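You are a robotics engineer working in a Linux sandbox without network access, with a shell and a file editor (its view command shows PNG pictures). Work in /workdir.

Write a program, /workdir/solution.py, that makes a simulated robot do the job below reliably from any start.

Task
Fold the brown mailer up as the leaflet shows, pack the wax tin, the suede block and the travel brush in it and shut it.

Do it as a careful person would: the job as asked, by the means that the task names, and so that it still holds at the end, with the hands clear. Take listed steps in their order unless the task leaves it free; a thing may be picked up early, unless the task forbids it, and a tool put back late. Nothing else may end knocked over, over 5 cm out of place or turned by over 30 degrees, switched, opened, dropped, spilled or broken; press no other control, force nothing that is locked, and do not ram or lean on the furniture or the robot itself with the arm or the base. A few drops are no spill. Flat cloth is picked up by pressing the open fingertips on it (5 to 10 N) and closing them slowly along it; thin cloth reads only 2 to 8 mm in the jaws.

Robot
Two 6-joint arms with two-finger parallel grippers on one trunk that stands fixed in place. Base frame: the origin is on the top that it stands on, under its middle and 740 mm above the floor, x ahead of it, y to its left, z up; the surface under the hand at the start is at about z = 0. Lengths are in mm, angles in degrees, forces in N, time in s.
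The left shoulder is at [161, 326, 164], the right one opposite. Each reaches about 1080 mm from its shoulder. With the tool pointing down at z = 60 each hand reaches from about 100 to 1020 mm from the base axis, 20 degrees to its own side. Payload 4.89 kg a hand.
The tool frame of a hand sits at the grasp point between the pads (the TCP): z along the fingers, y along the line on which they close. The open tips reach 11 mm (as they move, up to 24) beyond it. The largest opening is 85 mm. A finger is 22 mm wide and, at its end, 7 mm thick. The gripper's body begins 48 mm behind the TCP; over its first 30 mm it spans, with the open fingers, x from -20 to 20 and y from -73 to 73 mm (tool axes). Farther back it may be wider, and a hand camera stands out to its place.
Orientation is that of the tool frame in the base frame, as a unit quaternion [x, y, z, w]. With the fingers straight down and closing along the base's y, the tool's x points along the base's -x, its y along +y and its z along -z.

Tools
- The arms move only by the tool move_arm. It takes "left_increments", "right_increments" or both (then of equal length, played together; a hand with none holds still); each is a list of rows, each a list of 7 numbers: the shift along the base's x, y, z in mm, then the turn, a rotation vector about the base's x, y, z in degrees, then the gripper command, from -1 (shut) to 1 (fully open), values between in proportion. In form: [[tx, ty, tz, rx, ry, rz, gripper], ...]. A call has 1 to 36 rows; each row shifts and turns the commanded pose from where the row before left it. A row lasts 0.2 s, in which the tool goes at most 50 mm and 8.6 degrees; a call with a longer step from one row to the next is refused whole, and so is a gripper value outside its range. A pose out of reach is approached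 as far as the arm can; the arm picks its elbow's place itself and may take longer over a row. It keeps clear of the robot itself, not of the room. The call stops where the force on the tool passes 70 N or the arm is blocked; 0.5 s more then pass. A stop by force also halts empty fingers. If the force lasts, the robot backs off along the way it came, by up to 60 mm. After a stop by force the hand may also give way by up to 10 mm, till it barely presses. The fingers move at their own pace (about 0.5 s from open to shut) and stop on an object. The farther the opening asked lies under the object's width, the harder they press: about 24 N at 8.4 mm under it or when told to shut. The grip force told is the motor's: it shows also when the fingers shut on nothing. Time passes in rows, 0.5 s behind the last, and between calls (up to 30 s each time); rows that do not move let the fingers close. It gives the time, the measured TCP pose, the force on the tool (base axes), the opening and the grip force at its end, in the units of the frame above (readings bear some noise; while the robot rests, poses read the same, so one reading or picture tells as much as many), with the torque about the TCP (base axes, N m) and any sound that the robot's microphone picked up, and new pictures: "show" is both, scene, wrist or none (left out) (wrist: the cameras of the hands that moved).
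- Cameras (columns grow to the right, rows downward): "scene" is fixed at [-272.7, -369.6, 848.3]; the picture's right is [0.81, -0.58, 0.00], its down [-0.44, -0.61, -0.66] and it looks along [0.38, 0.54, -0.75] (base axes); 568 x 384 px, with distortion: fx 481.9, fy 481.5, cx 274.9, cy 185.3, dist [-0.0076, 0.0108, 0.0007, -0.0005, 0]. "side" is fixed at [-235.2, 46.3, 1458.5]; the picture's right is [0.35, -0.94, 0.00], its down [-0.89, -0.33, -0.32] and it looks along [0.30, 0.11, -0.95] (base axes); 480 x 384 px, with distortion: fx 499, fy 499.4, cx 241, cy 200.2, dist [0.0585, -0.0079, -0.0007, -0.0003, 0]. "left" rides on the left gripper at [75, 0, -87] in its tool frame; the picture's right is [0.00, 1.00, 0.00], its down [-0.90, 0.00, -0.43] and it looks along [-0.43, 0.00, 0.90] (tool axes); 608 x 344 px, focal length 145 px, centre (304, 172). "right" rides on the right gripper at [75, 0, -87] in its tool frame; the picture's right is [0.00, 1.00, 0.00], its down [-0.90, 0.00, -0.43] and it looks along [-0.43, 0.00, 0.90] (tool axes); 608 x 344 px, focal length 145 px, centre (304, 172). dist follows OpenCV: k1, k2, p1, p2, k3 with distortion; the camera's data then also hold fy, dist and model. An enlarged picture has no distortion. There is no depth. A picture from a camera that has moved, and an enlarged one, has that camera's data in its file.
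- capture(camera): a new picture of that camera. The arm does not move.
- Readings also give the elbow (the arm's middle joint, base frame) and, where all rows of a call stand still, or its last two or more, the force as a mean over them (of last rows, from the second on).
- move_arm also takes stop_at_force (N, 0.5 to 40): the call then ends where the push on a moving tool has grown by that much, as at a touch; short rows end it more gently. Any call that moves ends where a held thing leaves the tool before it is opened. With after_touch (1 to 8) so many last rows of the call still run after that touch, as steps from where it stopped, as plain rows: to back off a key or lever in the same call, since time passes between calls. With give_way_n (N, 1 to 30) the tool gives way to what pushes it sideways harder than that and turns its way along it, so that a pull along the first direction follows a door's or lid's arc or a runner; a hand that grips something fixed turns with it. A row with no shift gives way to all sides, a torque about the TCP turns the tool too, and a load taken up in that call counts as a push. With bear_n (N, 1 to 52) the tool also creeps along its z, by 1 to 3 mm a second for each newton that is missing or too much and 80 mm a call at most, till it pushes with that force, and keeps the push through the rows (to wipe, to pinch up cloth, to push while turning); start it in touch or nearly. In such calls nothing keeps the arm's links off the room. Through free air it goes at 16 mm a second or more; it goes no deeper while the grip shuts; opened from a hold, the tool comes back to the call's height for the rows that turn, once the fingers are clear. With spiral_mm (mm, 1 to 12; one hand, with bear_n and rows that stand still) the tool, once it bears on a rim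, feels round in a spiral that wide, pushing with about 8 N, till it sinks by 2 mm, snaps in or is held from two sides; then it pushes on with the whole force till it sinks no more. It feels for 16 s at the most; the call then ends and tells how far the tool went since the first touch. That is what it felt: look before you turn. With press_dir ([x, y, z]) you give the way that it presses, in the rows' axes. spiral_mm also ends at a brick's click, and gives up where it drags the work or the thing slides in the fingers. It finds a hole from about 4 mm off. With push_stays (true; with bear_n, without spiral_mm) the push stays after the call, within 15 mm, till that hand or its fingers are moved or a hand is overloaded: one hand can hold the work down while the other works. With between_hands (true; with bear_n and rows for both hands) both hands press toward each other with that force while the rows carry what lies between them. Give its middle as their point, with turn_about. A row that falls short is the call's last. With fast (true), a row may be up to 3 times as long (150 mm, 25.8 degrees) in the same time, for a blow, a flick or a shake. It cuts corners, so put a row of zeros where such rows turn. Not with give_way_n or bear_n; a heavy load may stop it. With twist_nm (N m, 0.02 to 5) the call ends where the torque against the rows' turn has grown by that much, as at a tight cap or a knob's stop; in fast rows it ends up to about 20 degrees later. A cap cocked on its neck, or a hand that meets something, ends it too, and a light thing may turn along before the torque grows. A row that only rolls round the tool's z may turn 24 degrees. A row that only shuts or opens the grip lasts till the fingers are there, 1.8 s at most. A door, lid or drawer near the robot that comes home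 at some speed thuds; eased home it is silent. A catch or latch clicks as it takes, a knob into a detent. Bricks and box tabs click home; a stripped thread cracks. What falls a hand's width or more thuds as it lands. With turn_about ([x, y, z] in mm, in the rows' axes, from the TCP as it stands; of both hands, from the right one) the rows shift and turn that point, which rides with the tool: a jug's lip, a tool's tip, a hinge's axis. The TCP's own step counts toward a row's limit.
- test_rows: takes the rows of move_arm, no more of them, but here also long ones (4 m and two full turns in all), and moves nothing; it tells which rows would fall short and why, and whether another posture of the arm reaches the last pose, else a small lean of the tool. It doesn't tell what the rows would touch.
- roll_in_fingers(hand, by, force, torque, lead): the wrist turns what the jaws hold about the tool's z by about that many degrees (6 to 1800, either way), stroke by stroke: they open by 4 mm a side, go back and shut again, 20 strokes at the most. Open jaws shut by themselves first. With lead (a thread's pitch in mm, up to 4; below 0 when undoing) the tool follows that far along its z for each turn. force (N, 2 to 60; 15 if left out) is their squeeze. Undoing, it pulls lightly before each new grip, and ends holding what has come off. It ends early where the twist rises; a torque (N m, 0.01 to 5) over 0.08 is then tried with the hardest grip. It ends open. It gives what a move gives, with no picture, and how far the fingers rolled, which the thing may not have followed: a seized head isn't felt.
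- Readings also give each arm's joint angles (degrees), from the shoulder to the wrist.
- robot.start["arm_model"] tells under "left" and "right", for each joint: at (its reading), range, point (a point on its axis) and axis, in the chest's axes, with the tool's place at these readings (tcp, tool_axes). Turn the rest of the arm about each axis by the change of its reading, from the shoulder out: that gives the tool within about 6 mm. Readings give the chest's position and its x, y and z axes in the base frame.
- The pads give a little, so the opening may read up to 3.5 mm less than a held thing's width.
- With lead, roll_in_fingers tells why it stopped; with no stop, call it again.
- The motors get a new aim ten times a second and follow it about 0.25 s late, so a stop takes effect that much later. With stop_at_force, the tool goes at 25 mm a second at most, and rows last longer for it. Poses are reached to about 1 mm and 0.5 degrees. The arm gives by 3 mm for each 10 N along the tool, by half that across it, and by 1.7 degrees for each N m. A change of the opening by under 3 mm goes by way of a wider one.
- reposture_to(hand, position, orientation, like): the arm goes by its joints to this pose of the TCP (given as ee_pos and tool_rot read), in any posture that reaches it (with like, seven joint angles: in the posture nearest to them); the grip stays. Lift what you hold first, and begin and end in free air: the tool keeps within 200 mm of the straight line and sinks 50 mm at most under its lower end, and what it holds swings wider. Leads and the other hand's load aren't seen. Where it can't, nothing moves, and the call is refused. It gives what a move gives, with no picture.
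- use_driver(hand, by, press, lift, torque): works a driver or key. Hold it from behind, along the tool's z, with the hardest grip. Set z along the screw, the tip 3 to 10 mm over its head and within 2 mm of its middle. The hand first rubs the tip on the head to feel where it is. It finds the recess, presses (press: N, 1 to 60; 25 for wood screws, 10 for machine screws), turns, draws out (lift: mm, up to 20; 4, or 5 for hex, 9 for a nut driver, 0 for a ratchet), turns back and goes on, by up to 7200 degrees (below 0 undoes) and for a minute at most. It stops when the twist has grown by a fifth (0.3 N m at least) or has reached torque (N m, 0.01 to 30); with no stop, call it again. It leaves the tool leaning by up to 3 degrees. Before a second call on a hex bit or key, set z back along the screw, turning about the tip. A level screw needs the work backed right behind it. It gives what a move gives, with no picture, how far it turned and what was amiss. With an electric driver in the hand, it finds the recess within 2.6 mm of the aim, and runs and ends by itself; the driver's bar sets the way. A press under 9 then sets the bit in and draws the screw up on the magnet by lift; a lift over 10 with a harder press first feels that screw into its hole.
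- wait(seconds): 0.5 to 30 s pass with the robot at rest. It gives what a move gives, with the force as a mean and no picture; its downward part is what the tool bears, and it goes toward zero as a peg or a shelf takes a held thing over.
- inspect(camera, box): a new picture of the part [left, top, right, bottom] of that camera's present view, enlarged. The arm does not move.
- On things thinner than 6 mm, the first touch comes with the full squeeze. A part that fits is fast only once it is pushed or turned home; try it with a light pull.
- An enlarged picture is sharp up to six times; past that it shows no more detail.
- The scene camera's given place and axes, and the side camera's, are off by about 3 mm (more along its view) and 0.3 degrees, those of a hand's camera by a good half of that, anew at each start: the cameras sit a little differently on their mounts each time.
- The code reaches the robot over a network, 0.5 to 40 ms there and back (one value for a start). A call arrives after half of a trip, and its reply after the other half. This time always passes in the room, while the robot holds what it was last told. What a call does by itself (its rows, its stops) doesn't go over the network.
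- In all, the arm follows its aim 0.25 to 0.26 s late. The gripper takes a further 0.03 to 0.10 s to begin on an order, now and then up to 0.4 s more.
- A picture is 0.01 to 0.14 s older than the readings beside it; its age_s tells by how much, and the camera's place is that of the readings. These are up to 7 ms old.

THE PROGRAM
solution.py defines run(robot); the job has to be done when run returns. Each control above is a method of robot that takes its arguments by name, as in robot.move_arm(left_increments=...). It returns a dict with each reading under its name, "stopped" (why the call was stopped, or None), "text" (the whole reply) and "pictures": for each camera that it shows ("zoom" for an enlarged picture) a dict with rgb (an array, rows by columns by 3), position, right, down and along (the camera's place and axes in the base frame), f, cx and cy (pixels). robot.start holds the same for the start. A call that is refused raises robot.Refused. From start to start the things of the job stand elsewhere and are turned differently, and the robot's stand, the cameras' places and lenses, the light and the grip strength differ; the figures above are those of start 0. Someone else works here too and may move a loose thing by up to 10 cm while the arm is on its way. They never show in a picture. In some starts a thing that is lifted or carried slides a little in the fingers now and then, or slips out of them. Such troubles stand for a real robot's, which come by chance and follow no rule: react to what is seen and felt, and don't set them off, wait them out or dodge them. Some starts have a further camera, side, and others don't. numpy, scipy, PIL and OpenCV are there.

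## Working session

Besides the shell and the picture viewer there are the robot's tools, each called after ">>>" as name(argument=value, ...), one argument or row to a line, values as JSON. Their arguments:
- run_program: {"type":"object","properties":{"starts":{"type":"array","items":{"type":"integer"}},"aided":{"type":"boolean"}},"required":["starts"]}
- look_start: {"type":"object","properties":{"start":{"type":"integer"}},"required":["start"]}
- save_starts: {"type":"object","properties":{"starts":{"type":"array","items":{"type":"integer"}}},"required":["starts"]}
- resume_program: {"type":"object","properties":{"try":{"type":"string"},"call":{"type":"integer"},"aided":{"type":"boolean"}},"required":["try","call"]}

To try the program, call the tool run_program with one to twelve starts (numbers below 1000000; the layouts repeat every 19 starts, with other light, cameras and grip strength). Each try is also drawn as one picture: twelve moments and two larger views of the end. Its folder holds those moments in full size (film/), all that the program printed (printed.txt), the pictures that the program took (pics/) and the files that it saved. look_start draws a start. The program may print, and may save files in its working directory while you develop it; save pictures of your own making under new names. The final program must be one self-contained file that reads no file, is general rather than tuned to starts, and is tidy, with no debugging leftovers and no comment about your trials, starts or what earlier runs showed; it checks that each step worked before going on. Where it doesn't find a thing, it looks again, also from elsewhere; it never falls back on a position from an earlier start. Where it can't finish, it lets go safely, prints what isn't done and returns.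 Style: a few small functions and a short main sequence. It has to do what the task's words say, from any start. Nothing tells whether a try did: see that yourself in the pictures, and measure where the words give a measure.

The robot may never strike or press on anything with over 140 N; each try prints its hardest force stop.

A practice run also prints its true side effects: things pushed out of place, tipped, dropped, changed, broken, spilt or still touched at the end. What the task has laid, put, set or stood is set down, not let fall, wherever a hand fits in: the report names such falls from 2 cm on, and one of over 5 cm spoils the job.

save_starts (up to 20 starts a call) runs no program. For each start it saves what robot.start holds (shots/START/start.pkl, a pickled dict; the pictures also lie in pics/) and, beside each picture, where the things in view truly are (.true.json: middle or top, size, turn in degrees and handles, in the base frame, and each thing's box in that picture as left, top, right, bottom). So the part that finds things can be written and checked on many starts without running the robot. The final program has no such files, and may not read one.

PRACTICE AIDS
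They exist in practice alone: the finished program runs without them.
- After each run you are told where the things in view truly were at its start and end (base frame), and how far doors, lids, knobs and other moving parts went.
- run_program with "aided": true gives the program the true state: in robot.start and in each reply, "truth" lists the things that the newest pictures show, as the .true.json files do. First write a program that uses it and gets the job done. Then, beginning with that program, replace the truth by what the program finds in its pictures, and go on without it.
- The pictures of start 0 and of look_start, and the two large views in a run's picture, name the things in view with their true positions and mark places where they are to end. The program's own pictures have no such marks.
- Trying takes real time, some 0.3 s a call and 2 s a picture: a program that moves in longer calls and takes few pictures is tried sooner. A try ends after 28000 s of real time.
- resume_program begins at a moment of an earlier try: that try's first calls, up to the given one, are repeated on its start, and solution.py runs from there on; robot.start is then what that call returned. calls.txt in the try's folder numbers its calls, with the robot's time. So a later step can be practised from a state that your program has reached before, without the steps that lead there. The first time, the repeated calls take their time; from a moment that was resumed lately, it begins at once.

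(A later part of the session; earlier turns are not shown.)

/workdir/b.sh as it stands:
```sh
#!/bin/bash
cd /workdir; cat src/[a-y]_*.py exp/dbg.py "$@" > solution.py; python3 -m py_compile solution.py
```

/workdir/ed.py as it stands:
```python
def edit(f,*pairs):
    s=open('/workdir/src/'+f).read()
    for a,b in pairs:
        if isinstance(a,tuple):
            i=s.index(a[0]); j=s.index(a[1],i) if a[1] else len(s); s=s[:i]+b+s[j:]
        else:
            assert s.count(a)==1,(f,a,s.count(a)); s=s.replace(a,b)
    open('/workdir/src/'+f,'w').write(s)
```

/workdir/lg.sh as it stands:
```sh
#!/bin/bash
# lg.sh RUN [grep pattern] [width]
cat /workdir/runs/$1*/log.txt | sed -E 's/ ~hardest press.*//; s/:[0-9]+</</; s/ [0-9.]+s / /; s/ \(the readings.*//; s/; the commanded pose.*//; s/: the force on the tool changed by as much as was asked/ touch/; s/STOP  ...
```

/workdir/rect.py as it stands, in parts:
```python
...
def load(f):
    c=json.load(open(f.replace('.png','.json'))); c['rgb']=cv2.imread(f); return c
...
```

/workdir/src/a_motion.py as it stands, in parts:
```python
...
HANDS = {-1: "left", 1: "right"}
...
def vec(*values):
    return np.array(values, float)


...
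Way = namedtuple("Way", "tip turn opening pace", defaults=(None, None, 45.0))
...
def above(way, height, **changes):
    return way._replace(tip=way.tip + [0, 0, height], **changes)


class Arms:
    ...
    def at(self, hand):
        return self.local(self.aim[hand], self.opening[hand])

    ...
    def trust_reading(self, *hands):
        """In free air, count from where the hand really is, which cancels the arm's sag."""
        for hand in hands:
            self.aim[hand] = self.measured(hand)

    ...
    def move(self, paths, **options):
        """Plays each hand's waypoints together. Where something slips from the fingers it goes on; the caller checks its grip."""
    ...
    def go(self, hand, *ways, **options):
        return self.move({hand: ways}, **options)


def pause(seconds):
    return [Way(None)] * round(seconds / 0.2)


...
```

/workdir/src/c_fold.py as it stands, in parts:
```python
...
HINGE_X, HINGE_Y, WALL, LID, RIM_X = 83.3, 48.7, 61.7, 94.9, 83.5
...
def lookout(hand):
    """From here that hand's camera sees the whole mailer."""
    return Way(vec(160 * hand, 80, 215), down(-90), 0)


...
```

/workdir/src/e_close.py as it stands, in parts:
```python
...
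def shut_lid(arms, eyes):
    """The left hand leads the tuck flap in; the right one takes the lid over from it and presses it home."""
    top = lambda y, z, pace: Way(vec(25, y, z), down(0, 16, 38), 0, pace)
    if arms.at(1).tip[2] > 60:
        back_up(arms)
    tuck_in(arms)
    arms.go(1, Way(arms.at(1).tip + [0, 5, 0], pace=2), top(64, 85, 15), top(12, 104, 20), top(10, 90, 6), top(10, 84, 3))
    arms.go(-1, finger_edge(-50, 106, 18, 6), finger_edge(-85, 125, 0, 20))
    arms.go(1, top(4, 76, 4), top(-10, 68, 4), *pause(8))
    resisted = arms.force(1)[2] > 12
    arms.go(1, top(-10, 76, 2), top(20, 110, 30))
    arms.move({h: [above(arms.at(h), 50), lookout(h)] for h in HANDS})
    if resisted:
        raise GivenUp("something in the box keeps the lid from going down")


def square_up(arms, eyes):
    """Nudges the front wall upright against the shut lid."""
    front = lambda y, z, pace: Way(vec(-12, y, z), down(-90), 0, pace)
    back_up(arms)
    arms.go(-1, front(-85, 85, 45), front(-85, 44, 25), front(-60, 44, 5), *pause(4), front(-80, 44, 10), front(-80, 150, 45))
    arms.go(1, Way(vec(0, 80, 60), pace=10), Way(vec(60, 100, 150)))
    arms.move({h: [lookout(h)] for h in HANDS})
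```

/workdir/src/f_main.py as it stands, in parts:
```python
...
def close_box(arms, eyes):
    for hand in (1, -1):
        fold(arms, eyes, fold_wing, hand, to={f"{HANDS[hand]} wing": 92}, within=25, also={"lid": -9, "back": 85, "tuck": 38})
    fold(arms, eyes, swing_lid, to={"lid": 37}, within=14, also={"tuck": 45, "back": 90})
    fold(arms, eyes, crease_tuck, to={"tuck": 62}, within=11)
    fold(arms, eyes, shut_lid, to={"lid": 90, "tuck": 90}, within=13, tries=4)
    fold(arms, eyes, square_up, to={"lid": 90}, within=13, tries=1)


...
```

View /workdir/runs/061_start1022/film.png

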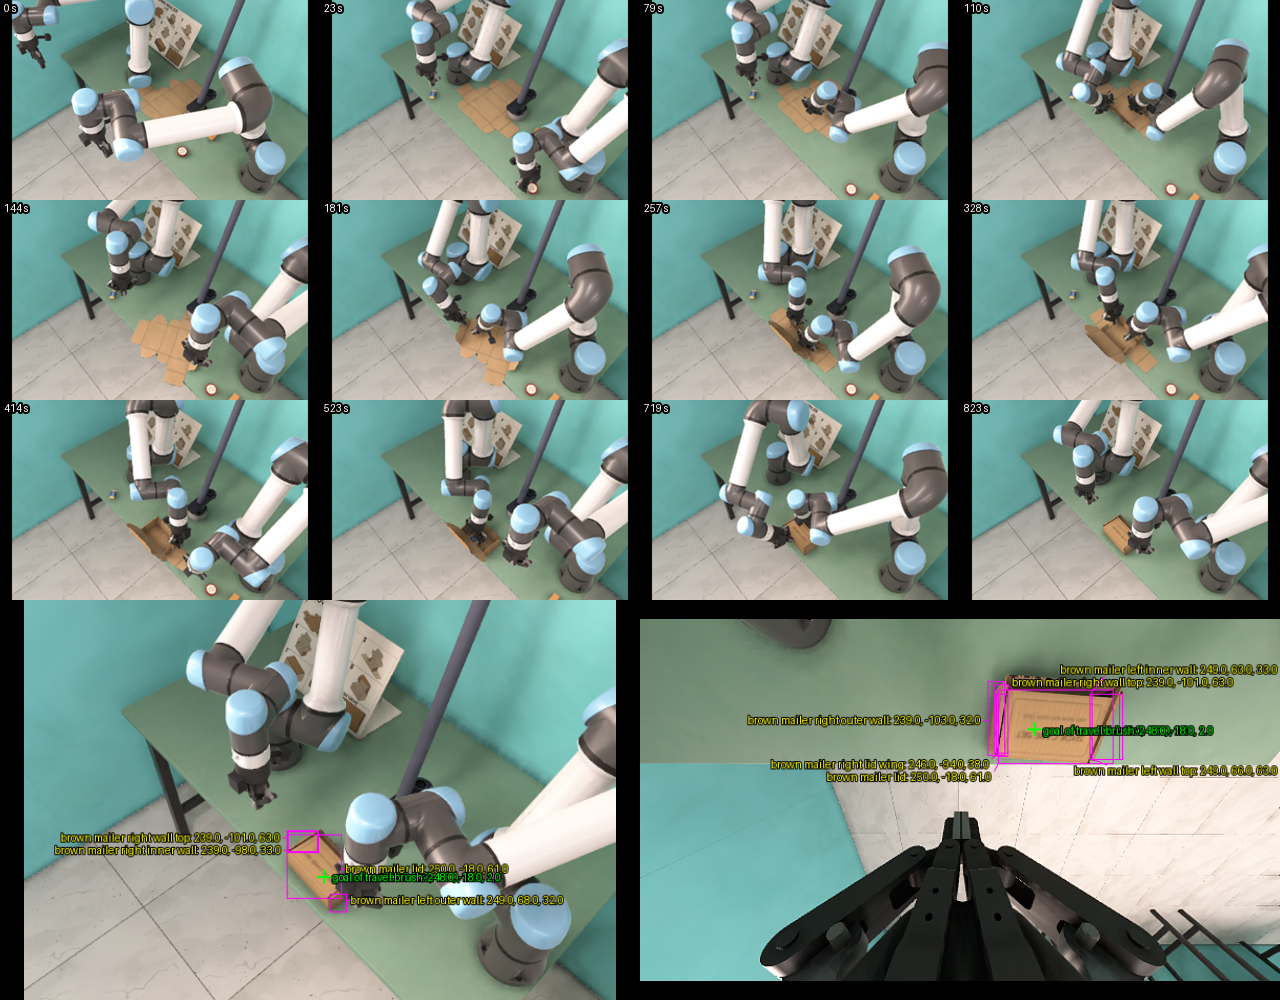

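View /workdir/runs/061_start1027/film.png

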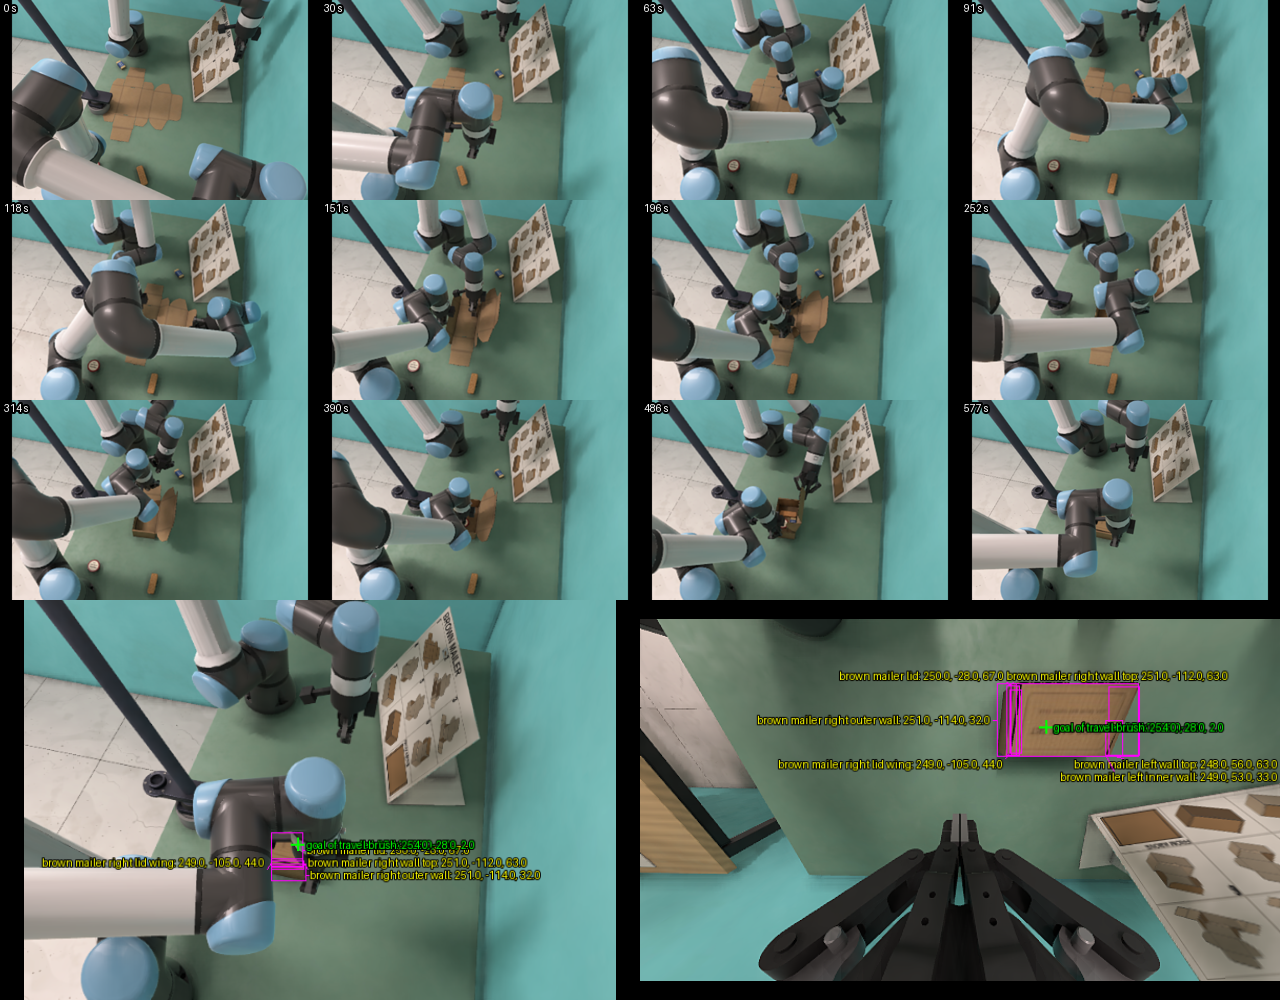

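```bash
cd /workdir && cp solution.py final_061.py && cp -r src src_061 && tail -42 runs/061_start1027/calls.txt | tr '\n' ';' | cut -c1-1500; echo; echo; tail -28 runs/061_start1017/calls.txt | tr '\n' ';' | cut -c1-1500; echo; ls runs/061_start1027/pics | tail -24 | tr '\n' ' '; echo; ls runs/061_start1022/pics | grep png | tail -28 | tr '\n' ' '; echo; for s in 412 417 461; do ./lg.sh 059_start$s 'tuck_in|shut_lid|square_up|back_up|fold<close' 170 | tail -17; done
```

```text
278 476.4 s move_arm;279 478.3 s move_arm;280 482.7 s move_arm;281 485.8 s move_arm;282 488.3 s move_arm;283 491.4 s move_arm;284 491.4 s capture;285 491.4 s capture;286 493.6 s move_arm;287 496.3 s move_arm;288 500.6 s move_arm;289 502.5 s move_arm;290 509.2 s move_arm;291 509.2 s capture;292 509.2 s capture;293 514.0 s move_arm;294 515.3 s move_arm;295 515.3 s capture;296 515.3 s capture;297 523.3 s move_arm;298 525.2 s move_arm;299 528.7 s move_arm;300 528.7 s capture;301 528.7 s capture;302 531.5 s move_arm;303 536.6 s move_arm;304 540.1 s move_arm;305 541.9 s move_arm;306 549.6 s move_arm;307 552.5 s move_arm;308 554.4 s move_arm;309 558.0 s move_arm;310 558.0 s capture;311 558.1 s capture;312 562.5 s move_arm;313 564.0 s move_arm;314 571.7 s move_arm;315 572.6 s move_arm;316 574.3 s move_arm;317 577.4 s move_arm;318 577.4 s capture;319 577.4 s capture;


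282 508.0 s move_arm;283 509.9 s move_arm;284 513.4 s move_arm;285 513.4 s capture;286 513.4 s capture;287 516.3 s move_arm;288 521.4 s move_arm;289 524.9 s move_arm;290 526.7 s move_arm;291 534.4 s move_arm;292 537.3 s move_arm;293 539.0 s move_arm;294 542.6 s move_arm;295 542.6 s capture;296 542.6 s capture;297 543.6 s move_arm;298 544.3 s move_arm;299 546.5 s move_arm;300 546.5 s capture;301 546.5 s capture;302 551.1 s move_arm;303 552.4 s move_arm;304 560.2 s move_arm;305 561.1 s move_arm;306 562.8 s move_arm;307 565.9 s move_arm;308 565.9 s capture;309 566.0 s capture;

324_left.json 324_left.png 325_right.json 325_right.png 331_left.json 331_left.png 332_right.json 332_right.png 336_left.json 336_left.png 337_right.json 337_right.png 341_left.json 341_left.png 342_right.json 342_right.png 352_left.json 352_left.png 353_right.json 353_right.png 361_left.json 361_left.png 362_right.json 362_right.png 
362_left.png 363_right.png 373_left.png 374_right.png 383_left.png 384_right.png 391_left.png 392_right.png 395_left.png 396_right.png 400_left.png 401_right.png 411_left.png 412_right.png 416_left.png 417_right.png 429_left.png 430_right.png 434_left.png 435_right.png 447_left.png 448_right.png 452_left.png 453_right.png 465_left.png 466_right.png 470_left.png 471_right.png 
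542 SEE fold<close_box p286 [255 -22 -89] 333/359 err[0.3 1.  0.1] tuck=66
545   c288 tuck_in<shut_lid L[1 -1 167] e[0.6 3.8 -0.5]
550   c289 tuck_in<shut_lid L[0 -59 68] lF[1 -2 2]
554   c290 shut_lid<fold R[25 12 83] rF[0 0 3]
555   c291 shut_lid<fold L[0 -97 85]
563   c292 shut_lid<fold R[26 -8 67]
566   c293 shut_lid<fold R[26 -8 67]
568   c294 shut_lid<fold R[25 22 107] e[0.4 1.7 -2.8]
571   c295 shut_lid<fold L[-161 76 216] e[-1. -3.9 0.6] R[161 82 214]
571 SEE fold<close_box p296 [250 -23 -90] 440/494 err[-0.1  0.6 -0.2] lid=91 tuck=70
580   c303 back_up<square_up R[-1 77 46]
582   c304 back_up<square_up R[-4 58 49]
589   c305 square_up<fold L[-13 -82 79]
590   c306 square_up<fold L[-13 -82 150]
592   c307 square_up<fold R[60 99 149]
595   c308 square_up<fold L[-162 79 213] R[161 80 216]
595 SEE fold<close_box p309 [252 -23 -91] 429/461 err[-0.2  0.7  0. ] lid=89
562 SEE fold<close_box p288 [253 -18 -84] 345/360 err[0.3 0.7 0.1] tuck=65
566   c290 tuck_in<shut_lid L[0 -2 167] e[-0.1 3. 0.1]
571   c291 tuck_in<shut_lid L[1 -58 70]
574   c292 shut_lid<fold R[25 9 85]
576   c293 shut_lid<fold L[2 -97 87]
584   c294 shut_lid<fold R[25 -11 69]
587   c295 shut_lid<fold R[25 -11 69]
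589   c296 shut_lid<fold R[26 19 112]
592   c297 shut_lid<fold L[-158 78 216] R[161 78 215]
592 SEE fold<close_box p298 [246 -20 -85] 468/490 err[0.3 0.8 0. ] lid=88 tuck=76
602   c305 back_up<square_up R[-1 74 49]
603   c306 back_up<square_up R[-3 57 47]
611   c307 square_up<fold L[-10 -80 44]
612   c308 square_up<fold L[-11 -80 151]
614   c309 square_up<fold R[63 100 149]
617   c310 square_up<fold L[-157 79 216] R[161 80 214]
617 SEE fold<close_box p311 [249 -20 -86] 418/442 err[0.2 0.5 0.2] lid=90
546 SEE fold<close_box p285 [253 -17 -85] 320/345 err[-1.7 -0.2 -0. ] tuck=63
549   c287 tuck_in<shut_lid L[-2 -2 168] e[-2.3 3. 1. ]
554   c288 tuck_in<shut_lid L[0 -58 69]
558   c289 shut_lid<fold R[24 9 84] rF[1 0 3]
560   c290 shut_lid<fold L[0 -97 86]
568   c291 shut_lid<fold R[25 -10 68]
571   c292 shut_lid<fold R[25 -10 68]
572   c293 shut_lid<fold R[25 20 109]
576   c294 shut_lid<fold L[-159 81 217] R[159 80 215]
576 SEE fold<close_box p295 [249 -21 -87] 454/490 err[0.2 0.6 0.4] lid=92 tuck=71
586   c302 back_up<square_up R[0 74 47]
587   c303 back_up<square_up R[-4 59 49]
595   c304 square_up<fold L[-13 -82 80]
596   c305 square_up<fold L[-12 -80 151]
597   c306 square_up<fold R[60 101 150]
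601   c307 square_up<fold L[-159 78 214] R[159 81 217]
601 SEE fold<close_box p308 [250 -21 -87] 411/453 err[0.6 0.7 0.6] lid=90
```

```bash
cd /workdir && ls runs/061_start1027/pics | grep png | tr '\n' ' ' | cut -c600-; python3 - <<'EOF'
import cv2,json,numpy as np,glob
d='/workdir/runs/061_start1027/pics/'
fs=sorted(glob.glob(d+'*.png'))[-22:]
tiles=[]
for f in fs:
    j=json.load(open(f[:-4]+'.json')); im=cv2.imread(f)
    if not tiles: print(j)
    try:
        A=np.array([j['right'],j['down'],j['along']]); s=A@(np.array([250,-26,30])-j['position']); u,v=s[:2]/s[2]*j['f']+(j['cx'],j['cy'])
    except Exception as e: print(e); break
    h=110/s[2]*j['f']; M=np.array([[150/h,0,150-150/h*u],[0,150/h,130-150/h*v]]); t=cv2.warpAffine(im,M,(300,260),flags=cv2.INTER_CUBIC)
    cv2.putText(t,f.split('/')[-1],(3,14),0,.5,(0,255,255)); tiles.append(t)
tiles=tiles[2:10]+tiles[-4:]
cv2.imwrite('/workdir/v.png',np.vstack([np.hstack(tiles[i:i+4]) for i in (0,4,8)]))
EOF
```

```text
eft.png 161_right.png 166_left.png 167_right.png 175_left.png 176_right.png 182_left.png 183_right.png 208_left.png 209_right.png 217_left.png 218_right.png 224_left.png 225_right.png 239_left.png 240_right.png 245_right.png 247_right.png 254_right.png 255_left.png 257_right.png 259_right.png 266_right.png 267_left.png 270_left.png 272_left.png 274_left.png 276_left.png 278_left.png 285_left.png 286_right.png 289_right.png 291_right.png 298_right.png 299_left.png 302_left.png 303_right.png 313_left.png 314_right.png 324_left.png 325_right.png 331_left.png 332_right.png 336_left.png 337_right.png 341_left.png 342_right.png 352_left.png 353_right.png 361_left.png 362_right.png 
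{'position': [181.2, -49.9, 175.2], 'right': [-0.0967, 0.9953, 0.0014], 'down': [0.8115, 0.0781, 0.5792], 'along': [0.5764, 0.0571, -0.8153], 'f': 145.4, 'cx': 304.0, 'cy': 172.0, 'age_s': 0.041}
```

View /workdir/v.png

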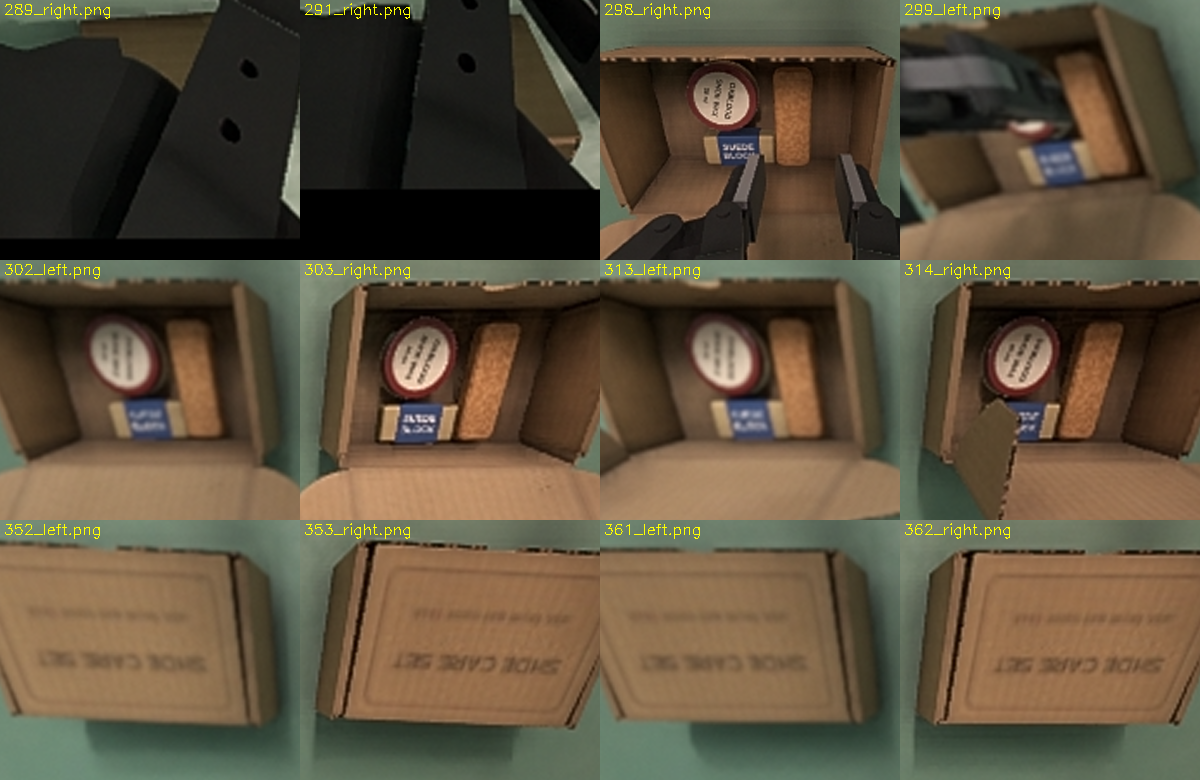

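```bash
cd /workdir && cat > /tmp/e1.py <<'EOF'
from ed import edit
edit('e_close.py',
('''    """The left hand leads the tuck flap in; the right one takes the lid over from it and presses it home."""
''','''    """The left hand leads the tuck flap in; the right one takes the lid over from it and presses it home.
    The left one ends before the box, where its camera would see a flap that has stayed outside."""
'''),
('''    arms.move({h: [above(arms.at(h), 50), lookout(h)] for h in HANDS})
''','''    arms.move({1: [above(arms.at(1), 50), lookout(1)], -1: [Way(vec(-30, -90, 150))]})
'''),
('''    """Nudges the front wall upright against the shut lid."""
''','''    """Presses the shut lid level and nudges the front wall upright against it."""
'''),
('''    arms.go(-1, front(-85, 85, 45), front(-85, 44, 25),''','''    arms.go(-1, front(-34, 84, 45))
    arms.trust_reading(-1)
    arms.go(-1, front(-34, WALL + 0.5, 4), stop_at_force=15)
    arms.go(-1, *pause(1), front(-34, 85, 10), front(-85, 85, 45), front(-85, 44, 25),'''))
edit('f_main.py',
('''to={"lid": 90, "tuck": 90}, within=13, tries=4)''','''to={"lid": 90, "tuck": 90}, within=13, also={"front": 85}, tries=4)'''),
('''to={"lid": 90}, within=13, tries=1)''','''to={"lid": 90, "front": 88}, within=13, tries=2)'''))
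EOF
PYTHONPATH=. python3 /tmp/e1.py && ./b.sh && sed -n '/^def shut_lid/,$p' src/e_close.py; python3 -c "print([(s,s%19) for s in (1022,1027,1008,1009,1010,1011,1020,1021,1024,1025,1026,1042)])"
```

```text
def shut_lid(arms, eyes):
    """The left hand leads the tuck flap in; the right one takes the lid over from it and presses it home.
    The left one ends before the box, where its camera would see a flap that has stayed outside."""
    top = lambda y, z, pace: Way(vec(25, y, z), down(0, 16, 38), 0, pace)
    if arms.at(1).tip[2] > 60:
        back_up(arms)
    tuck_in(arms)
    arms.go(1, Way(arms.at(1).tip + [0, 5, 0], pace=2), top(64, 85, 15), top(12, 104, 20), top(10, 90, 6), top(10, 84, 3))
    arms.go(-1, finger_edge(-50, 106, 18, 6), finger_edge(-85, 125, 0, 20))
    arms.go(1, top(4, 76, 4), top(-10, 68, 4), *pause(8))
    resisted = arms.force(1)[2] > 12
    arms.go(1, top(-10, 76, 2), top(20, 110, 30))
    arms.move({1: [above(arms.at(1), 50), lookout(1)], -1: [Way(vec(-30, -90, 150))]})
    if resisted:
        raise GivenUp("something in the box keeps the lid from going down")


def square_up(arms, eyes):
    """Presses the shut lid level and nudges the front wall upright against it."""
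    front = lambda y, z, pace: Way(vec(-12, y, z), down(-90), 0, pace)
    back_up(arms)
    arms.go(-1, front(-34, 84, 45))
    arms.trust_reading(-1)
    arms.go(-1, front(-34, WALL + 0.5, 4), stop_at_force=15)
    arms.go(-1, *pause(1), front(-34, 85, 10), front(-85, 85, 45), front(-85, 44, 25), front(-60, 44, 5), *pause(4), front(-80, 44, 10), front(-80, 150, 45))
    arms.go(1, Way(vec(0, 80, 60), pace=10), Way(vec(60, 100, 150)))
    arms.move({h: [lookout(h)] for h in HANDS})
[(1022, 15), (1027, 1), (1008, 1), (1009, 2), (1010, 3), (1011, 4), (1020, 13), (1021, 14), (1024, 17), (1025, 18), (1026, 0), (1042, 16)]
```

>>> run_program(
  starts=[1022,1027,496,497,498,507,508,511,512,513,510,505],
  aided=true,
)

```text
start 1022: the program ran to its end; ended at 717 s after 371 calls; force stops 0; side effects: none; picture: runs/062_start1022/film.png
truly, at the start (base frame, mm): brown mailer middle [102.0, -136.0, 1.0], turned 89.0 degrees; wax tin middle [225.0, 109.0, 9.0], turned -31.0 degrees; brown mailer inside top [98.0, -136.0, 2.0], turned 89.0 degrees; suede block middle [264.0, -401.0, 8.0], turned -141.0 degrees; travel brush middle [34.0, 151.0, 11.0], turned -175.0 degrees
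truly, at the end (base frame, mm): brown mailer middle [246.0, -15.0, 1.0], turned -91.0 degrees; wax tin middle [236.0, -48.0, 11.0], turned 130.0 degrees; brown mailer inside top [250.0, -15.0, 2.0], turned -91.0 degrees; suede block middle [277.0, -33.0, 10.0], turned 92.0 degrees; travel brush middle [251.0, 17.0, 13.0], turned 180.0 degrees; brown mailer left wall top middle [247.0, 69.0, 63.0], turned to 86.0 degrees (shut 90.0, open 0.0); brown mailer right wall top middle [245.0, -99.0, 63.0], turned to 85.6 degrees (shut 90.0, open 0.0); brown mailer right back ear middle [273.0, -99.0, 30.0], turned to 89.4 degrees (shut 90.0, open 0.0); brown mailer left back ear middle [274.0, 68.0, 30.0], turned to 89.4 degrees (shut 90.0, open 0.0); brown mailer left lid wing middle [249.0, 61.0, 38.0], turned to 92.6 degrees (shut 90.0, open 0.0); brown mailer right lid wing middle [248.0, -91.0, 38.0], turned to 92.7 degrees (shut 90.0, open 0.0); brown mailer left outer wall middle [247.0, 71.0, 32.0], turned to 89.6 degrees (shut 90.0, open 0.0); brown mailer right outer wall middle [245.0, -101.0, 32.0], turned to 89.6 degrees (shut 90.0, open 0.0); brown mailer left inner wall middle [247.0, 66.0, 33.0], turned to 93.3 degrees (shut 90.0, open 0.0); brown mailer right inner wall middle [245.0, -96.0, 33.0], turned to 93.7 degrees (shut 90.0, open 0.0); brown mailer left front ear middle [218.0, 69.0, 31.0], turned to 89.4 degrees (shut 90.0, open 0.0)
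truly, parts that move: brown mailer front wall turns from 90 (shut) to 0 (open) degrees: 0 at the start, 0 to 149.4 on the way, 88.1 at the end; brown mailer left front ear turns from 90 (shut) to 0 (open) degrees: -0 at the start, -27.7 to 91.6 on the way, 89.4 at the end; brown mailer right front ear turns from 90 (shut) to 0 (open) degrees: -0 at the start, -27.7 to 94 on the way, 89.4 at the end; brown mailer right inner wall turns from 90 (shut) to 0 (open) degrees: -0 at the start, -0.1 to 125.9 on the way, 93.7 at the end; brown mailer left outer wall turns from 90 (shut) to 0 (open) degrees: -0 at the start, -0 to 90.4 on the way, 89.6 at the end; brown mailer right outer wall turns from 90 (shut) to 0 (open) degrees: -0 at the start, -0 to 90.4 on the way, 89.6 at the end; brown mailer right wall top turns from 90 (shut) to 0 (open) degrees: -0 at the start, -0 to 88.7 on the way, 85.6 at the end; brown mailer left wall top turns from 90 (shut) to 0 (open) degrees: -0 at the start, -0 to 88.4 on the way, 86 at the end
The mailer is folded, packed and shut.

start 1027: the program ran to its end; ended at 628 s after 349 calls; force stops 1, the hardest at 70 N; side effects: none; picture: runs/062_start1027/film.png
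truly, at the start (base frame, mm): brown mailer middle [132.0, 63.0, 1.0], turned -86.0 degrees; wax tin middle [81.0, -286.0, 9.0], turned -180.0 degrees; brown mailer inside top [136.0, 63.0, 2.0], turned -86.0 degrees; suede block middle [24.0, 269.0, 8.0], turned 140.0 degrees; travel brush middle [289.0, -278.0, 11.0], turned 122.0 degrees; mailer leaflet middle [493.0, 354.0, 133.0], turned -77.0 degrees; brown mailer tuck flap middle [365.0, 80.0, 1.0], turned to -0.0 degrees (shut 90.0, open 0.0); brown mailer left lid wing middle [283.0, 175.0, 1.0], turned to 0.0 degrees (shut 90.0, open 0.0); brown mailer lid middle [290.0, 74.0, 1.0], turned to -0.0 degrees (shut 90.0, open 0.0)
truly, at the end (base frame, mm): brown mailer middle [248.0, -10.0, 1.0], turned -88.0 degrees; brown mailer inside top [252.0, -10.0, 2.0], turned -88.0 degrees; suede block middle [276.0, -24.0, 10.0], turned 92.0 degrees; brown mailer left wall top middle [245.0, 74.0, 63.0], turned to 86.1 degrees (shut 90.0, open 0.0); brown mailer right wall top middle [250.0, -94.0, 63.0], turned to 81.8 degrees (shut 90.0, open 0.0); brown mailer left back ear middle [272.0, 75.0, 30.0], turned to 89.4 degrees (shut 90.0, open 0.0); brown mailer right back ear middle [277.0, -93.0, 30.0], turned to 89.4 degrees (shut 90.0, open 0.0); brown mailer left lid wing middle [246.0, 67.0, 38.0], turned to 92.8 degrees (shut 90.0, open 0.0); brown mailer left outer wall middle [245.0, 76.0, 32.0], turned to 89.6 degrees (shut 90.0, open 0.0); brown mailer right lid wing middle [250.0, -86.0, 38.0], turned to 92.6 degrees (shut 90.0, open 0.0); brown mailer left inner wall middle [245.0, 71.0, 33.0], turned to 93.2 degrees (shut 90.0, open 0.0); brown mailer right outer wall middle [250.0, -96.0,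 32.0], turned to 89.6 degrees (shut 90.0, open 0.0); brown mailer right inner wall middle [250.0, -91.0, 33.0], turned to 97.5 degrees (shut 90.0, open 0.0); brown mailer left front ear middle [217.0, 73.0, 31.0], turned to 89.4 degrees (shut 90.0, open 0.0); brown mailer right front ear middle [221.0, -94.0, 31.0], turned to 89.4 degrees (shut 90.0, open 0.0); brown mailer lid middle [247.0, -10.0, 61.0], turned to 91.2 degrees (shut 90.0, open 0.0)
truly, parts that move: brown mailer tuck flap turns from 90 (shut) to 0 (open) degrees: -0 at the start, -0 to 109.9 on the way, 88.4 at the end; brown mailer left lid wing turns from 90 (shut) to 0 (open) degrees: 0 at the start, 0 to 172 on the way, 92.8 at the end; brown mailer lid turns from 90 (shut) to 0 (open) degrees: -0 at the start, -73.3 to 91.3 on the way, 91.2 at the end; brown mailer left back ear turns from 90 (shut) to 0 (open) degrees: 0 at the start, -25.9 to 144.2 on the way, 89.4 at the end; brown mailer back wall turns from 90 (shut) to 0 (open) degrees: -0 at the start, -0.1 to 148.6 on the way, 91.2 at the end; brown mailer right lid wing turns from 90 (shut) to 0 (open) degrees: 0 at the start, 0 to 172 on the way, 92.6 at the end; brown mailer right back ear turns from 90 (shut) to 0 (open) degrees: 0 at the start, -25.9 to 149.8 on the way, 89.4 at the end; brown mailer right inner wall turns from 90 (shut) to 0 (open) degrees: -0 at the start, -0 to 125.3 on the way, 97.5 at the end
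The mailer is folded, packed and shut.

start 496: the program ran to its end; ended at 610 s after 331 calls; force stops 0; side effects: none; picture: runs/062_start496/film.png
truly, at the start (base frame, mm): brown mailer middle [178.0, -49.0, 1.0], turned -85.0 degrees; wax tin middle [40.0, -263.0, 9.0], turned -80.0 degrees; brown mailer inside top [182.0, -48.0, 2.0], turned -85.0 degrees; suede block middle [199.0, 252.0, 8.0], turned -19.0 degrees; travel brush middle [308.0, -275.0, 11.0], turned 135.0 degrees; brown mailer tuck flap middle [410.0, -28.0, 1.0], turned to -0.0 degrees (shut 90.0, open 0.0); brown mailer lid middle [336.0, -35.0, 1.0], turned to -0.0 degrees (shut 90.0, open 0.0); brown mailer left lid wing middle [327.0, 65.0, 1.0], turned to 0.0 degrees (shut 90.0, open 0.0); brown mailer right lid wing middle [345.0, -135.0, 1.0], turned to 0.0 degrees (shut 90.0, open 0.0); brown mailer right inner wall middle [194.0, -231.0, 1.0], turned to -0.0 degrees (shut 90.0, open 0.0); brown mailer back wall middle [258.0, -42.0, 1.0], turned to -0.0 degrees (shut 90.0, open 0.0)
truly, at the end (base frame, mm): brown mailer middle [255.0, -31.0, 1.0], turned -83.0 degrees; wax tin middle [241.0, -50.0, 11.0], turned 63.0 degrees; brown mailer inside top [259.0, -30.0, 2.0], turned -83.0 degrees; suede block middle [279.0, -32.0, 10.0], turned -81.0 degrees; travel brush middle [246.0, 18.0, 16.0], turned -169.0 degrees; brown mailer left wall top middle [244.0, 52.0, 63.0], turned to 87.1 degrees (shut 90.0, open 0.0); brown mailer right wall top middle [266.0, -114.0, 63.0], turned to 91.6 degrees (shut 90.0, open 0.0); brown mailer left back ear middle [271.0, 56.0, 30.0], turned to 89.4 degrees (shut 90.0, open 0.0); brown mailer left lid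 wing middle [245.0, 45.0, 38.0], turned to 93.1 degrees (shut 90.0, open 0.0); brown mailer right back ear middle [292.0, -110.0, 30.0], turned to 89.4 degrees (shut 90.0, open 0.0); brown mailer left outer wall middle [244.0, 55.0, 32.0], turned to 89.6 degrees (shut 90.0, open 0.0); brown mailer left inner wall middle [244.0, 50.0, 33.0], turned to 92.2 degrees (shut 90.0, open 0.0); brown mailer right lid wing middle [265.0, -107.0, 38.0], turned to 92.3 degrees (shut 90.0, open 0.0); brown mailer right outer wall middle [266.0, -116.0, 32.0], turned to 89.6 degrees (shut 90.0, open 0.0); brown mailer right inner wall middle [265.0, -111.0, 33.0], turned to 87.7 degrees (shut 90.0, open 0.0); brown mailer left front ear middle [216.0, 49.0, 31.0], turned to 89.4 degrees (shut 90.0, open 0.0)
truly, parts that move: brown mailer tuck flap turns from 90 (shut) to 0 (open) degrees: -0 at the start, -0 to 110.2 on the way, 88.9 at the end; brown mailer lid turns from 90 (shut) to 0 (open) degrees: -0 at the start, -72.2 to 90.7 on the way, 90.7 at the end; brown mailer left lid wing turns from 90 (shut) to 0 (open) degrees: 0 at the start, -0.1 to 172 on the way, 93.1 at the end; brown mailer right lid wing turns from 90 (shut) to 0 (open) degrees: 0 at the start, 0 to 172 on the way, 92.3 at the end; brown mailer right inner wall turns from 90 (shut) to 0 (open) degrees: -0 at the start, -0 to 125.8 on the way, 87.7 at the end; brown mailer back wall turns from 90 (shut) to 0 (open) degrees: -0 at the start, -0.1 to 147.9 on the way, 91.2 at the end; brown mailer right back ear turns from 90 (shut) to 0 (open) degrees: 0 at the start, -24 to 149.5 on the way, 89.4 at the end; brown mailer right outer wall turns from 90 (shut) to 0 (open) degrees: -0 at the start, -0 to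 90.4 on the way, 89.6 at the end
The mailer is folded, packed and shut.

start 497: the program ran to its end; ended at 614 s after 326 calls; force stops 1, the hardest at 70 N; side effects: none; picture: runs/062_start497/film.png
truly, at the start (base frame, mm): brown mailer middle [203.0, 14.0, 1.0], turned -86.0 degrees; wax tin middle [69.0, -250.0, 9.0], turned -54.0 degrees; brown mailer inside top [207.0, 14.0, 2.0], turned -86.0 degrees; suede block middle [81.0, 182.0, 8.0], turned 167.0 degrees; travel brush middle [217.0, -138.0, 13.0], turned 168.0 degrees; brown mailer tuck flap middle [436.0, 29.0, 1.0], turned to -0.0 degrees (shut 90.0, open 0.0); brown mailer left lid wing middle [354.0, 125.0, 1.0], turned to 0.0 degrees (shut 90.0, open 0.0); mailer leaflet middle [514.0, 441.0, 133.0], turned -81.0 degrees; brown mailer lid middle [361.0, 24.0, 1.0], turned to -0.0 degrees (shut 90.0, open 0.0); brown mailer left back ear middle [274.0, 123.0, 1.0], turned to 0.0 degrees (shut 90.0, open 0.0); brown mailer right lid wing middle [368.0, -76.0, 1.0], turned to 0.0 degrees (shut 90.0, open 0.0); brown mailer back wall middle [283.0, 19.0, 1.0], turned to -0.0 degrees (shut 90.0, open 0.0); brown mailer left outer wall middle [195.0, 130.0, 1.0], turned to -0.0 degrees (shut 90.0, open 0.0); brown mailer left wall top middle [193.0, 164.0, 1.0], turned to -0.0 degrees (shut 90.0, open 0.0); brown mailer right back ear middle [288.0, -85.0, 1.0], turned to 0.0 degrees (shut 90.0, open 0.0); brown mailer left inner wall middle [191.0, 196.0, 1.0], turned to -0.0 degrees (shut 90.0, open 0.0)
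truly, at the end (base frame, mm): brown mailer middle [257.0, -3.0, 1.0], turned -88.0 degrees; wax tin middle [242.0, -29.0, 11.0], turned 79.0 degrees; brown mailer inside top [261.0, -2.0, 2.0], turned -88.0 degrees; suede block middle [287.0, -12.0, 10.0], turned -88.0 degrees; travel brush middle [259.0, 31.0, 13.0], turned 4.0 degrees; brown mailer left wall top middle [253.0, 81.0, 63.0], turned to 87.3 degrees (shut 90.0, open 0.0); brown mailer right wall top middle [260.0, -86.0, 63.0], turned to 88.3 degrees (shut 90.0, open 0.0); brown mailer right back ear middle [287.0, -85.0, 30.0], turned to 89.4 degrees (shut 90.0, open 0.0); brown mailer left back ear middle [280.0, 82.0, 30.0], turned to 89.4 degrees (shut 90.0, open 0.0); brown mailer left lid wing middle [254.0, 74.0, 39.0], turned to 93.2 degrees (shut 90.0, open 0.0); brown mailer right lid wing middle [260.0, -79.0, 39.0], turned to 92.4 degrees (shut 90.0, open 0.0); brown mailer left outer wall middle [253.0, 83.0, 32.0], turned to 89.6 degrees (shut 90.0, open 0.0); brown mailer right outer wall middle [260.0, -88.0, 32.0], turned to 89.6 degrees (shut 90.0, open 0.0); brown mailer left inner wall middle [254.0, 78.0, 33.0], turned to 92.0 degrees (shut 90.0, open 0.0); brown mailer right inner wall middle [260.0, -83.0, 33.0], turned to 91.0 degrees (shut 90.0, open 0.0); brown mailer left front ear middle [225.0, 80.0, 31.0], turned to 89.4 degrees (shut 90.0, open 0.0)
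truly, parts that move: brown mailer tuck flap turns from 90 (shut) to 0 (open) degrees: -0 at the start, -0 to 112.5 on the way, 89.8 at the end; brown mailer left lid wing turns from 90 (shut) to 0 (open) degrees: 0 at the start, 0 to 172 on the way, 93.2 at the end; brown mailer lid turns from 90 (shut) to 0 (open) degrees: -0 at the start, -78.2 to 89.8 on the way, 89.8 at the end; brown mailer left back ear turns from 90 (shut) to 0 (open) degrees: 0 at the start, -29.2 to 147.1 on the way, 89.4 at the end; brown mailer right lid wing turns from 90 (shut) to 0 (open) degrees: 0 at the start, 0 to 172 on the way, 92.4 at the end; brown mailer back wall turns from 90 (shut) to 0 (open) degrees: -0 at the start, -0.1 to 150.8 on the way, 91.1 at the end; brown mailer left outer wall turns from 90 (shut) to 0 (open) degrees: -0 at the start, -0 to 90.4 on the way, 89.6 at the end; brown mailer left wall top turns from 90 (shut) to 0 (open) degrees: -0 at the start, -0 to 89.4 on the way, 87.3 at the end
The mailer is folded, packed and shut.

start 498: the program ran to its end; ended at 617 s after 341 calls; force stops 0; side effects: none; picture: runs/062_start498/film.png
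truly, at the start (base frame, mm): brown mailer middle [142.0, 94.0, 1.0], turned -98.0 degrees; wax tin middle [285.0, -159.0, 9.0], turned -108.0 degrees; brown mailer inside top [146.0, 93.0, 2.0], turned -98.0 degrees; suede block middle [294.0, 257.0, 8.0], turned -54.0 degrees; travel brush middle [129.0, -193.0, 11.0], turned 142.0 degrees; mailer leaflet middle [487.0, 505.0, 133.0], turned -84.0 degrees; brown mailer tuck flap middle [373.0, 61.0, 1.0], turned to -0.0 degrees (shut 90.0, open 0.0); brown mailer right lid wing middle [285.0, -28.0, 1.0], turned to 0.0 degrees (shut 90.0, open 0.0); brown mailer lid middle [299.0, 72.0, 1.0], turned to -0.0 degrees (shut 90.0, open 0.0)
truly, at the end (base frame, mm): brown mailer middle [250.0, -7.0, 1.0], turned -92.0 degrees; wax tin middle [233.0, -30.0, 11.0], turned 159.0 degrees; brown mailer inside top [254.0, -7.0, 2.0], turned -92.0 degrees; suede block middle [280.0, -21.0, 10.0], turned 86.0 degrees; travel brush middle [256.0, 25.0, 13.0], turned -2.0 degrees; brown mailer right wall top middle [247.0, -91.0, 63.0], turned to 85.3 degrees (shut 90.0, open 0.0); brown mailer left wall top middle [253.0, 77.0, 63.0], turned to 86.6 degrees (shut 90.0, open 0.0); brown mailer right back ear middle [274.0, -92.0, 30.0], turned to 89.4 degrees (shut 90.0, open 0.0); brown mailer left back ear middle [281.0, 75.0, 30.0], turned to 89.4 degrees (shut 90.0, open 0.0); brown mailer right lid wing middle [248.0, -83.0, 39.0], turned to 93.0 degrees (shut 90.0, open 0.0); brown mailer left lid wing middle [254.0, 69.0, 39.0], turned to 93.0 degrees (shut 90.0, open 0.0); brown mailer left outer wall middle [254.0, 79.0, 32.0], turned to 89.6 degrees (shut 90.0, open 0.0); brown mailer right outer wall middle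 [247.0, -93.0, 32.0], turned to 89.6 degrees (shut 90.0, open 0.0); brown mailer right inner wall middle [247.0, -88.0, 33.0], turned to 94.0 degrees (shut 90.0, open 0.0); brown mailer left inner wall middle [253.0, 74.0, 33.0], turned to 92.7 degrees (shut 90.0, open 0.0); brown mailer left front ear middle [224.0, 78.0, 32.0], turned to 89.4 degrees (shut 90.0, open 0.0)
truly, parts that move: brown mailer tuck flap turns from 90 (shut) to 0 (open) degrees: -0 at the start, -0 to 110.8 on the way, 88 at the end; brown mailer right lid wing turns from 90 (shut) to 0 (open) degrees: 0 at the start, 0 to 172 on the way, 93 at the end; brown mailer lid turns from 90 (shut) to 0 (open) degrees: -0 at the start, -74.2 to 91.5 on the way, 91.4 at the end; brown mailer left lid wing turns from 90 (shut) to 0 (open) degrees: 0 at the start, 0 to 172 on the way, 93 at the end; brown mailer left back ear turns from 90 (shut) to 0 (open) degrees: 0 at the start, -27.7 to 149.6 on the way, 89.4 at the end; brown mailer back wall turns from 90 (shut) to 0 (open) degrees: -0 at the start, -0.1 to 149.4 on the way, 90.3 at the end; brown mailer left outer wall turns from 90 (shut) to 0 (open) degrees: -0 at the start, -0 to 90.4 on the way, 89.6 at the end; brown mailer right back ear turns from 90 (shut) to 0 (open) degrees: 0 at the start, -27.7 to 148.9 on the way, 89.4 at the end
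The mailer is folded, packed and shut.

start 507: the program ran to its end; ended at 591 s after 308 calls; force stops 0; side effects: none; picture: runs/062_start507/film.png
truly, at the start (base frame, mm): brown mailer middle [153.0, -58.0, 1.0], turned -120.0 degrees; wax tin middle [310.0, -226.0, 11.0], turned 14.0 degrees; brown mailer inside top [156.0, -60.0, 2.0], turned -120.0 degrees; suede block middle [115.0, 152.0, 8.0], turned -87.0 degrees; travel brush middle [112.0, -213.0, 13.0], turned 33.0 degrees; brown mailer left lid wing middle [340.0, -51.0, 1.0], turned to 0.0 degrees (shut 90.0, open 0.0); brown mailer left back ear middle [273.0, -7.0, 1.0], turned to 0.0 degrees (shut 90.0, open 0.0); brown mailer tuck flap middle [354.0, -176.0, 1.0], turned to -0.0 degrees (shut 90.0, open 0.0); brown mailer lid middle [289.0, -138.0, 1.0], turned to -0.0 degrees (shut 90.0, open 0.0); brown mailer left inner wall middle [245.0, 100.0, 1.0], turned to -0.0 degrees (shut 90.0, open 0.0); brown mailer left wall top middle [229.0, 72.0, 1.0], turned to -0.0 degrees (shut 90.0, open 0.0); brown mailer left outer wall middle [212.0, 43.0, 1.0], turned to -0.0 degrees (shut 90.0, open 0.0); brown mailer back wall middle [222.0, -98.0, 1.0], turned to -0.0 degrees (shut 90.0, open 0.0); mailer leaflet middle [416.0, 379.0, 133.0], turned -85.0 degrees; brown mailer right lid wing middle [239.0, -225.0, 1.0], turned to 0.0 degrees (shut 90.0, open 0.0); brown mailer left front ear middle [139.0, 71.0, 1.0], turned to -0.0 degrees (shut 90.0, open 0.0)
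truly, at the end (base frame, mm): brown mailer middle [251.0, -22.0, 1.0], turned -89.0 degrees; brown mailer inside top [255.0, -22.0, 2.0], turned -89.0 degrees; travel brush middle [253.0, 11.0, 13.0], turned -179.0 degrees; brown mailer left wall top middle [250.0, 62.0, 63.0], turned to 85.7 degrees (shut 90.0, open 0.0); brown mailer right wall top middle [252.0, -105.0, 63.0], turned to 83.7 degrees (shut 90.0, open 0.0); brown mailer left back ear middle [277.0, 62.0, 31.0], turned to 89.4 degrees (shut 90.0, open 0.0); brown mailer right back ear middle [280.0, -105.0, 31.0], turned to 89.4 degrees (shut 90.0, open 0.0); brown mailer left lid wing middle [252.0, 55.0, 39.0], turned to 93.2 degrees (shut 90.0, open 0.0); brown mailer right lid wing middle [254.0, -98.0, 39.0], turned to 92.4 degrees (shut 90.0, open 0.0); brown mailer left outer wall middle [250.0, 64.0, 32.0], turned to 89.6 degrees (shut 90.0, open 0.0); brown mailer right outer wall middle [252.0, -108.0, 32.0], turned to 89.6 degrees (shut 90.0, open 0.0); brown mailer left inner wall middle [250.0, 59.0, 33.0], turned to 93.6 degrees (shut 90.0, open 0.0); brown mailer right inner wall middle [252.0, -103.0, 33.0], turned to 95.6 degrees (shut 90.0, open 0.0); brown mailer left front ear middle [221.0, 62.0, 31.0], turned to 89.4 degrees (shut 90.0, open 0.0); brown mailer right front ear middle [224.0, -106.0, 31.0], turned to 89.4 degrees (shut 90.0, open 0.0); brown mailer lid middle [253.0, -22.0, 62.0], turned to 92.5 degrees (shut 90.0, open 0.0)
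truly, parts that move: brown mailer left lid wing turns from 90 (shut) to 0 (open) degrees: 0 at the start, 0 to 172 on the way, 93.2 at the end; brown mailer left back ear turns from 90 (shut) to 0 (open) degrees: 0 at the start, -25.8 to 149.2 on the way, 89.4 at the end; brown mailer tuck flap turns from 90 (shut) to 0 (open) degrees: -0 at the start, -0 to 110.6 on the way, 86.9 at the end; brown mailer lid turns from 90 (shut) to 0 (open) degrees: -0 at the start, -73.6 to 92.7 on the way, 92.5 at the end; brown mailer left inner wall turns from 90 (shut) to 0 (open) degrees: -0 at the start, -0 to 124.8 on the way, 93.6 at the end; brown mailer left wall top turns from 90 (shut) to 0 (open) degrees: -0 at the start, -0 to 88.3 on the way, 85.7 at the end; brown mailer left outer wall turns from 90 (shut) to 0 (open) degrees: -0 at the start, -0 to 90.4 on the way, 89.6 at the end; brown mailer back wall turns from 90 (shut) to 0 (open) degrees: -0 at the start, -0.1 to 148.5 on the way, 89.1 at the end
The mailer is folded, packed and shut.

start 508: the program ran to its end; ended at 653 s after 345 calls; force stops 0; side effects: none; picture: runs/062_start508/film.png
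truly, at the start (base frame, mm): brown mailer middle [154.0, -6.0, 1.0], turned 109.0 degrees; wax tin middle [117.0, 281.0, 9.0], turned -142.0 degrees; brown mailer inside top [150.0, -7.0, 2.0], turned 109.0 degrees; suede block middle [189.0, -296.0, 8.0], turned 42.0 degrees; travel brush middle [212.0, 389.0, 11.0], turned 12.0 degrees; brown mailer left front ear middle [261.0, -80.0, 1.0], turned to -0.0 degrees (shut 90.0, open 0.0); brown mailer front wall middle [229.0, 19.0, 1.0], turned to 0.0 degrees (shut 90.0, open 0.0); brown mailer left outer wall middle [191.0, -117.0, 1.0], turned to -0.0 degrees (shut 90.0, open 0.0); brown mailer left wall top middle [202.0, -148.0, 1.0], turned to -0.0 degrees (shut 90.0, open 0.0)
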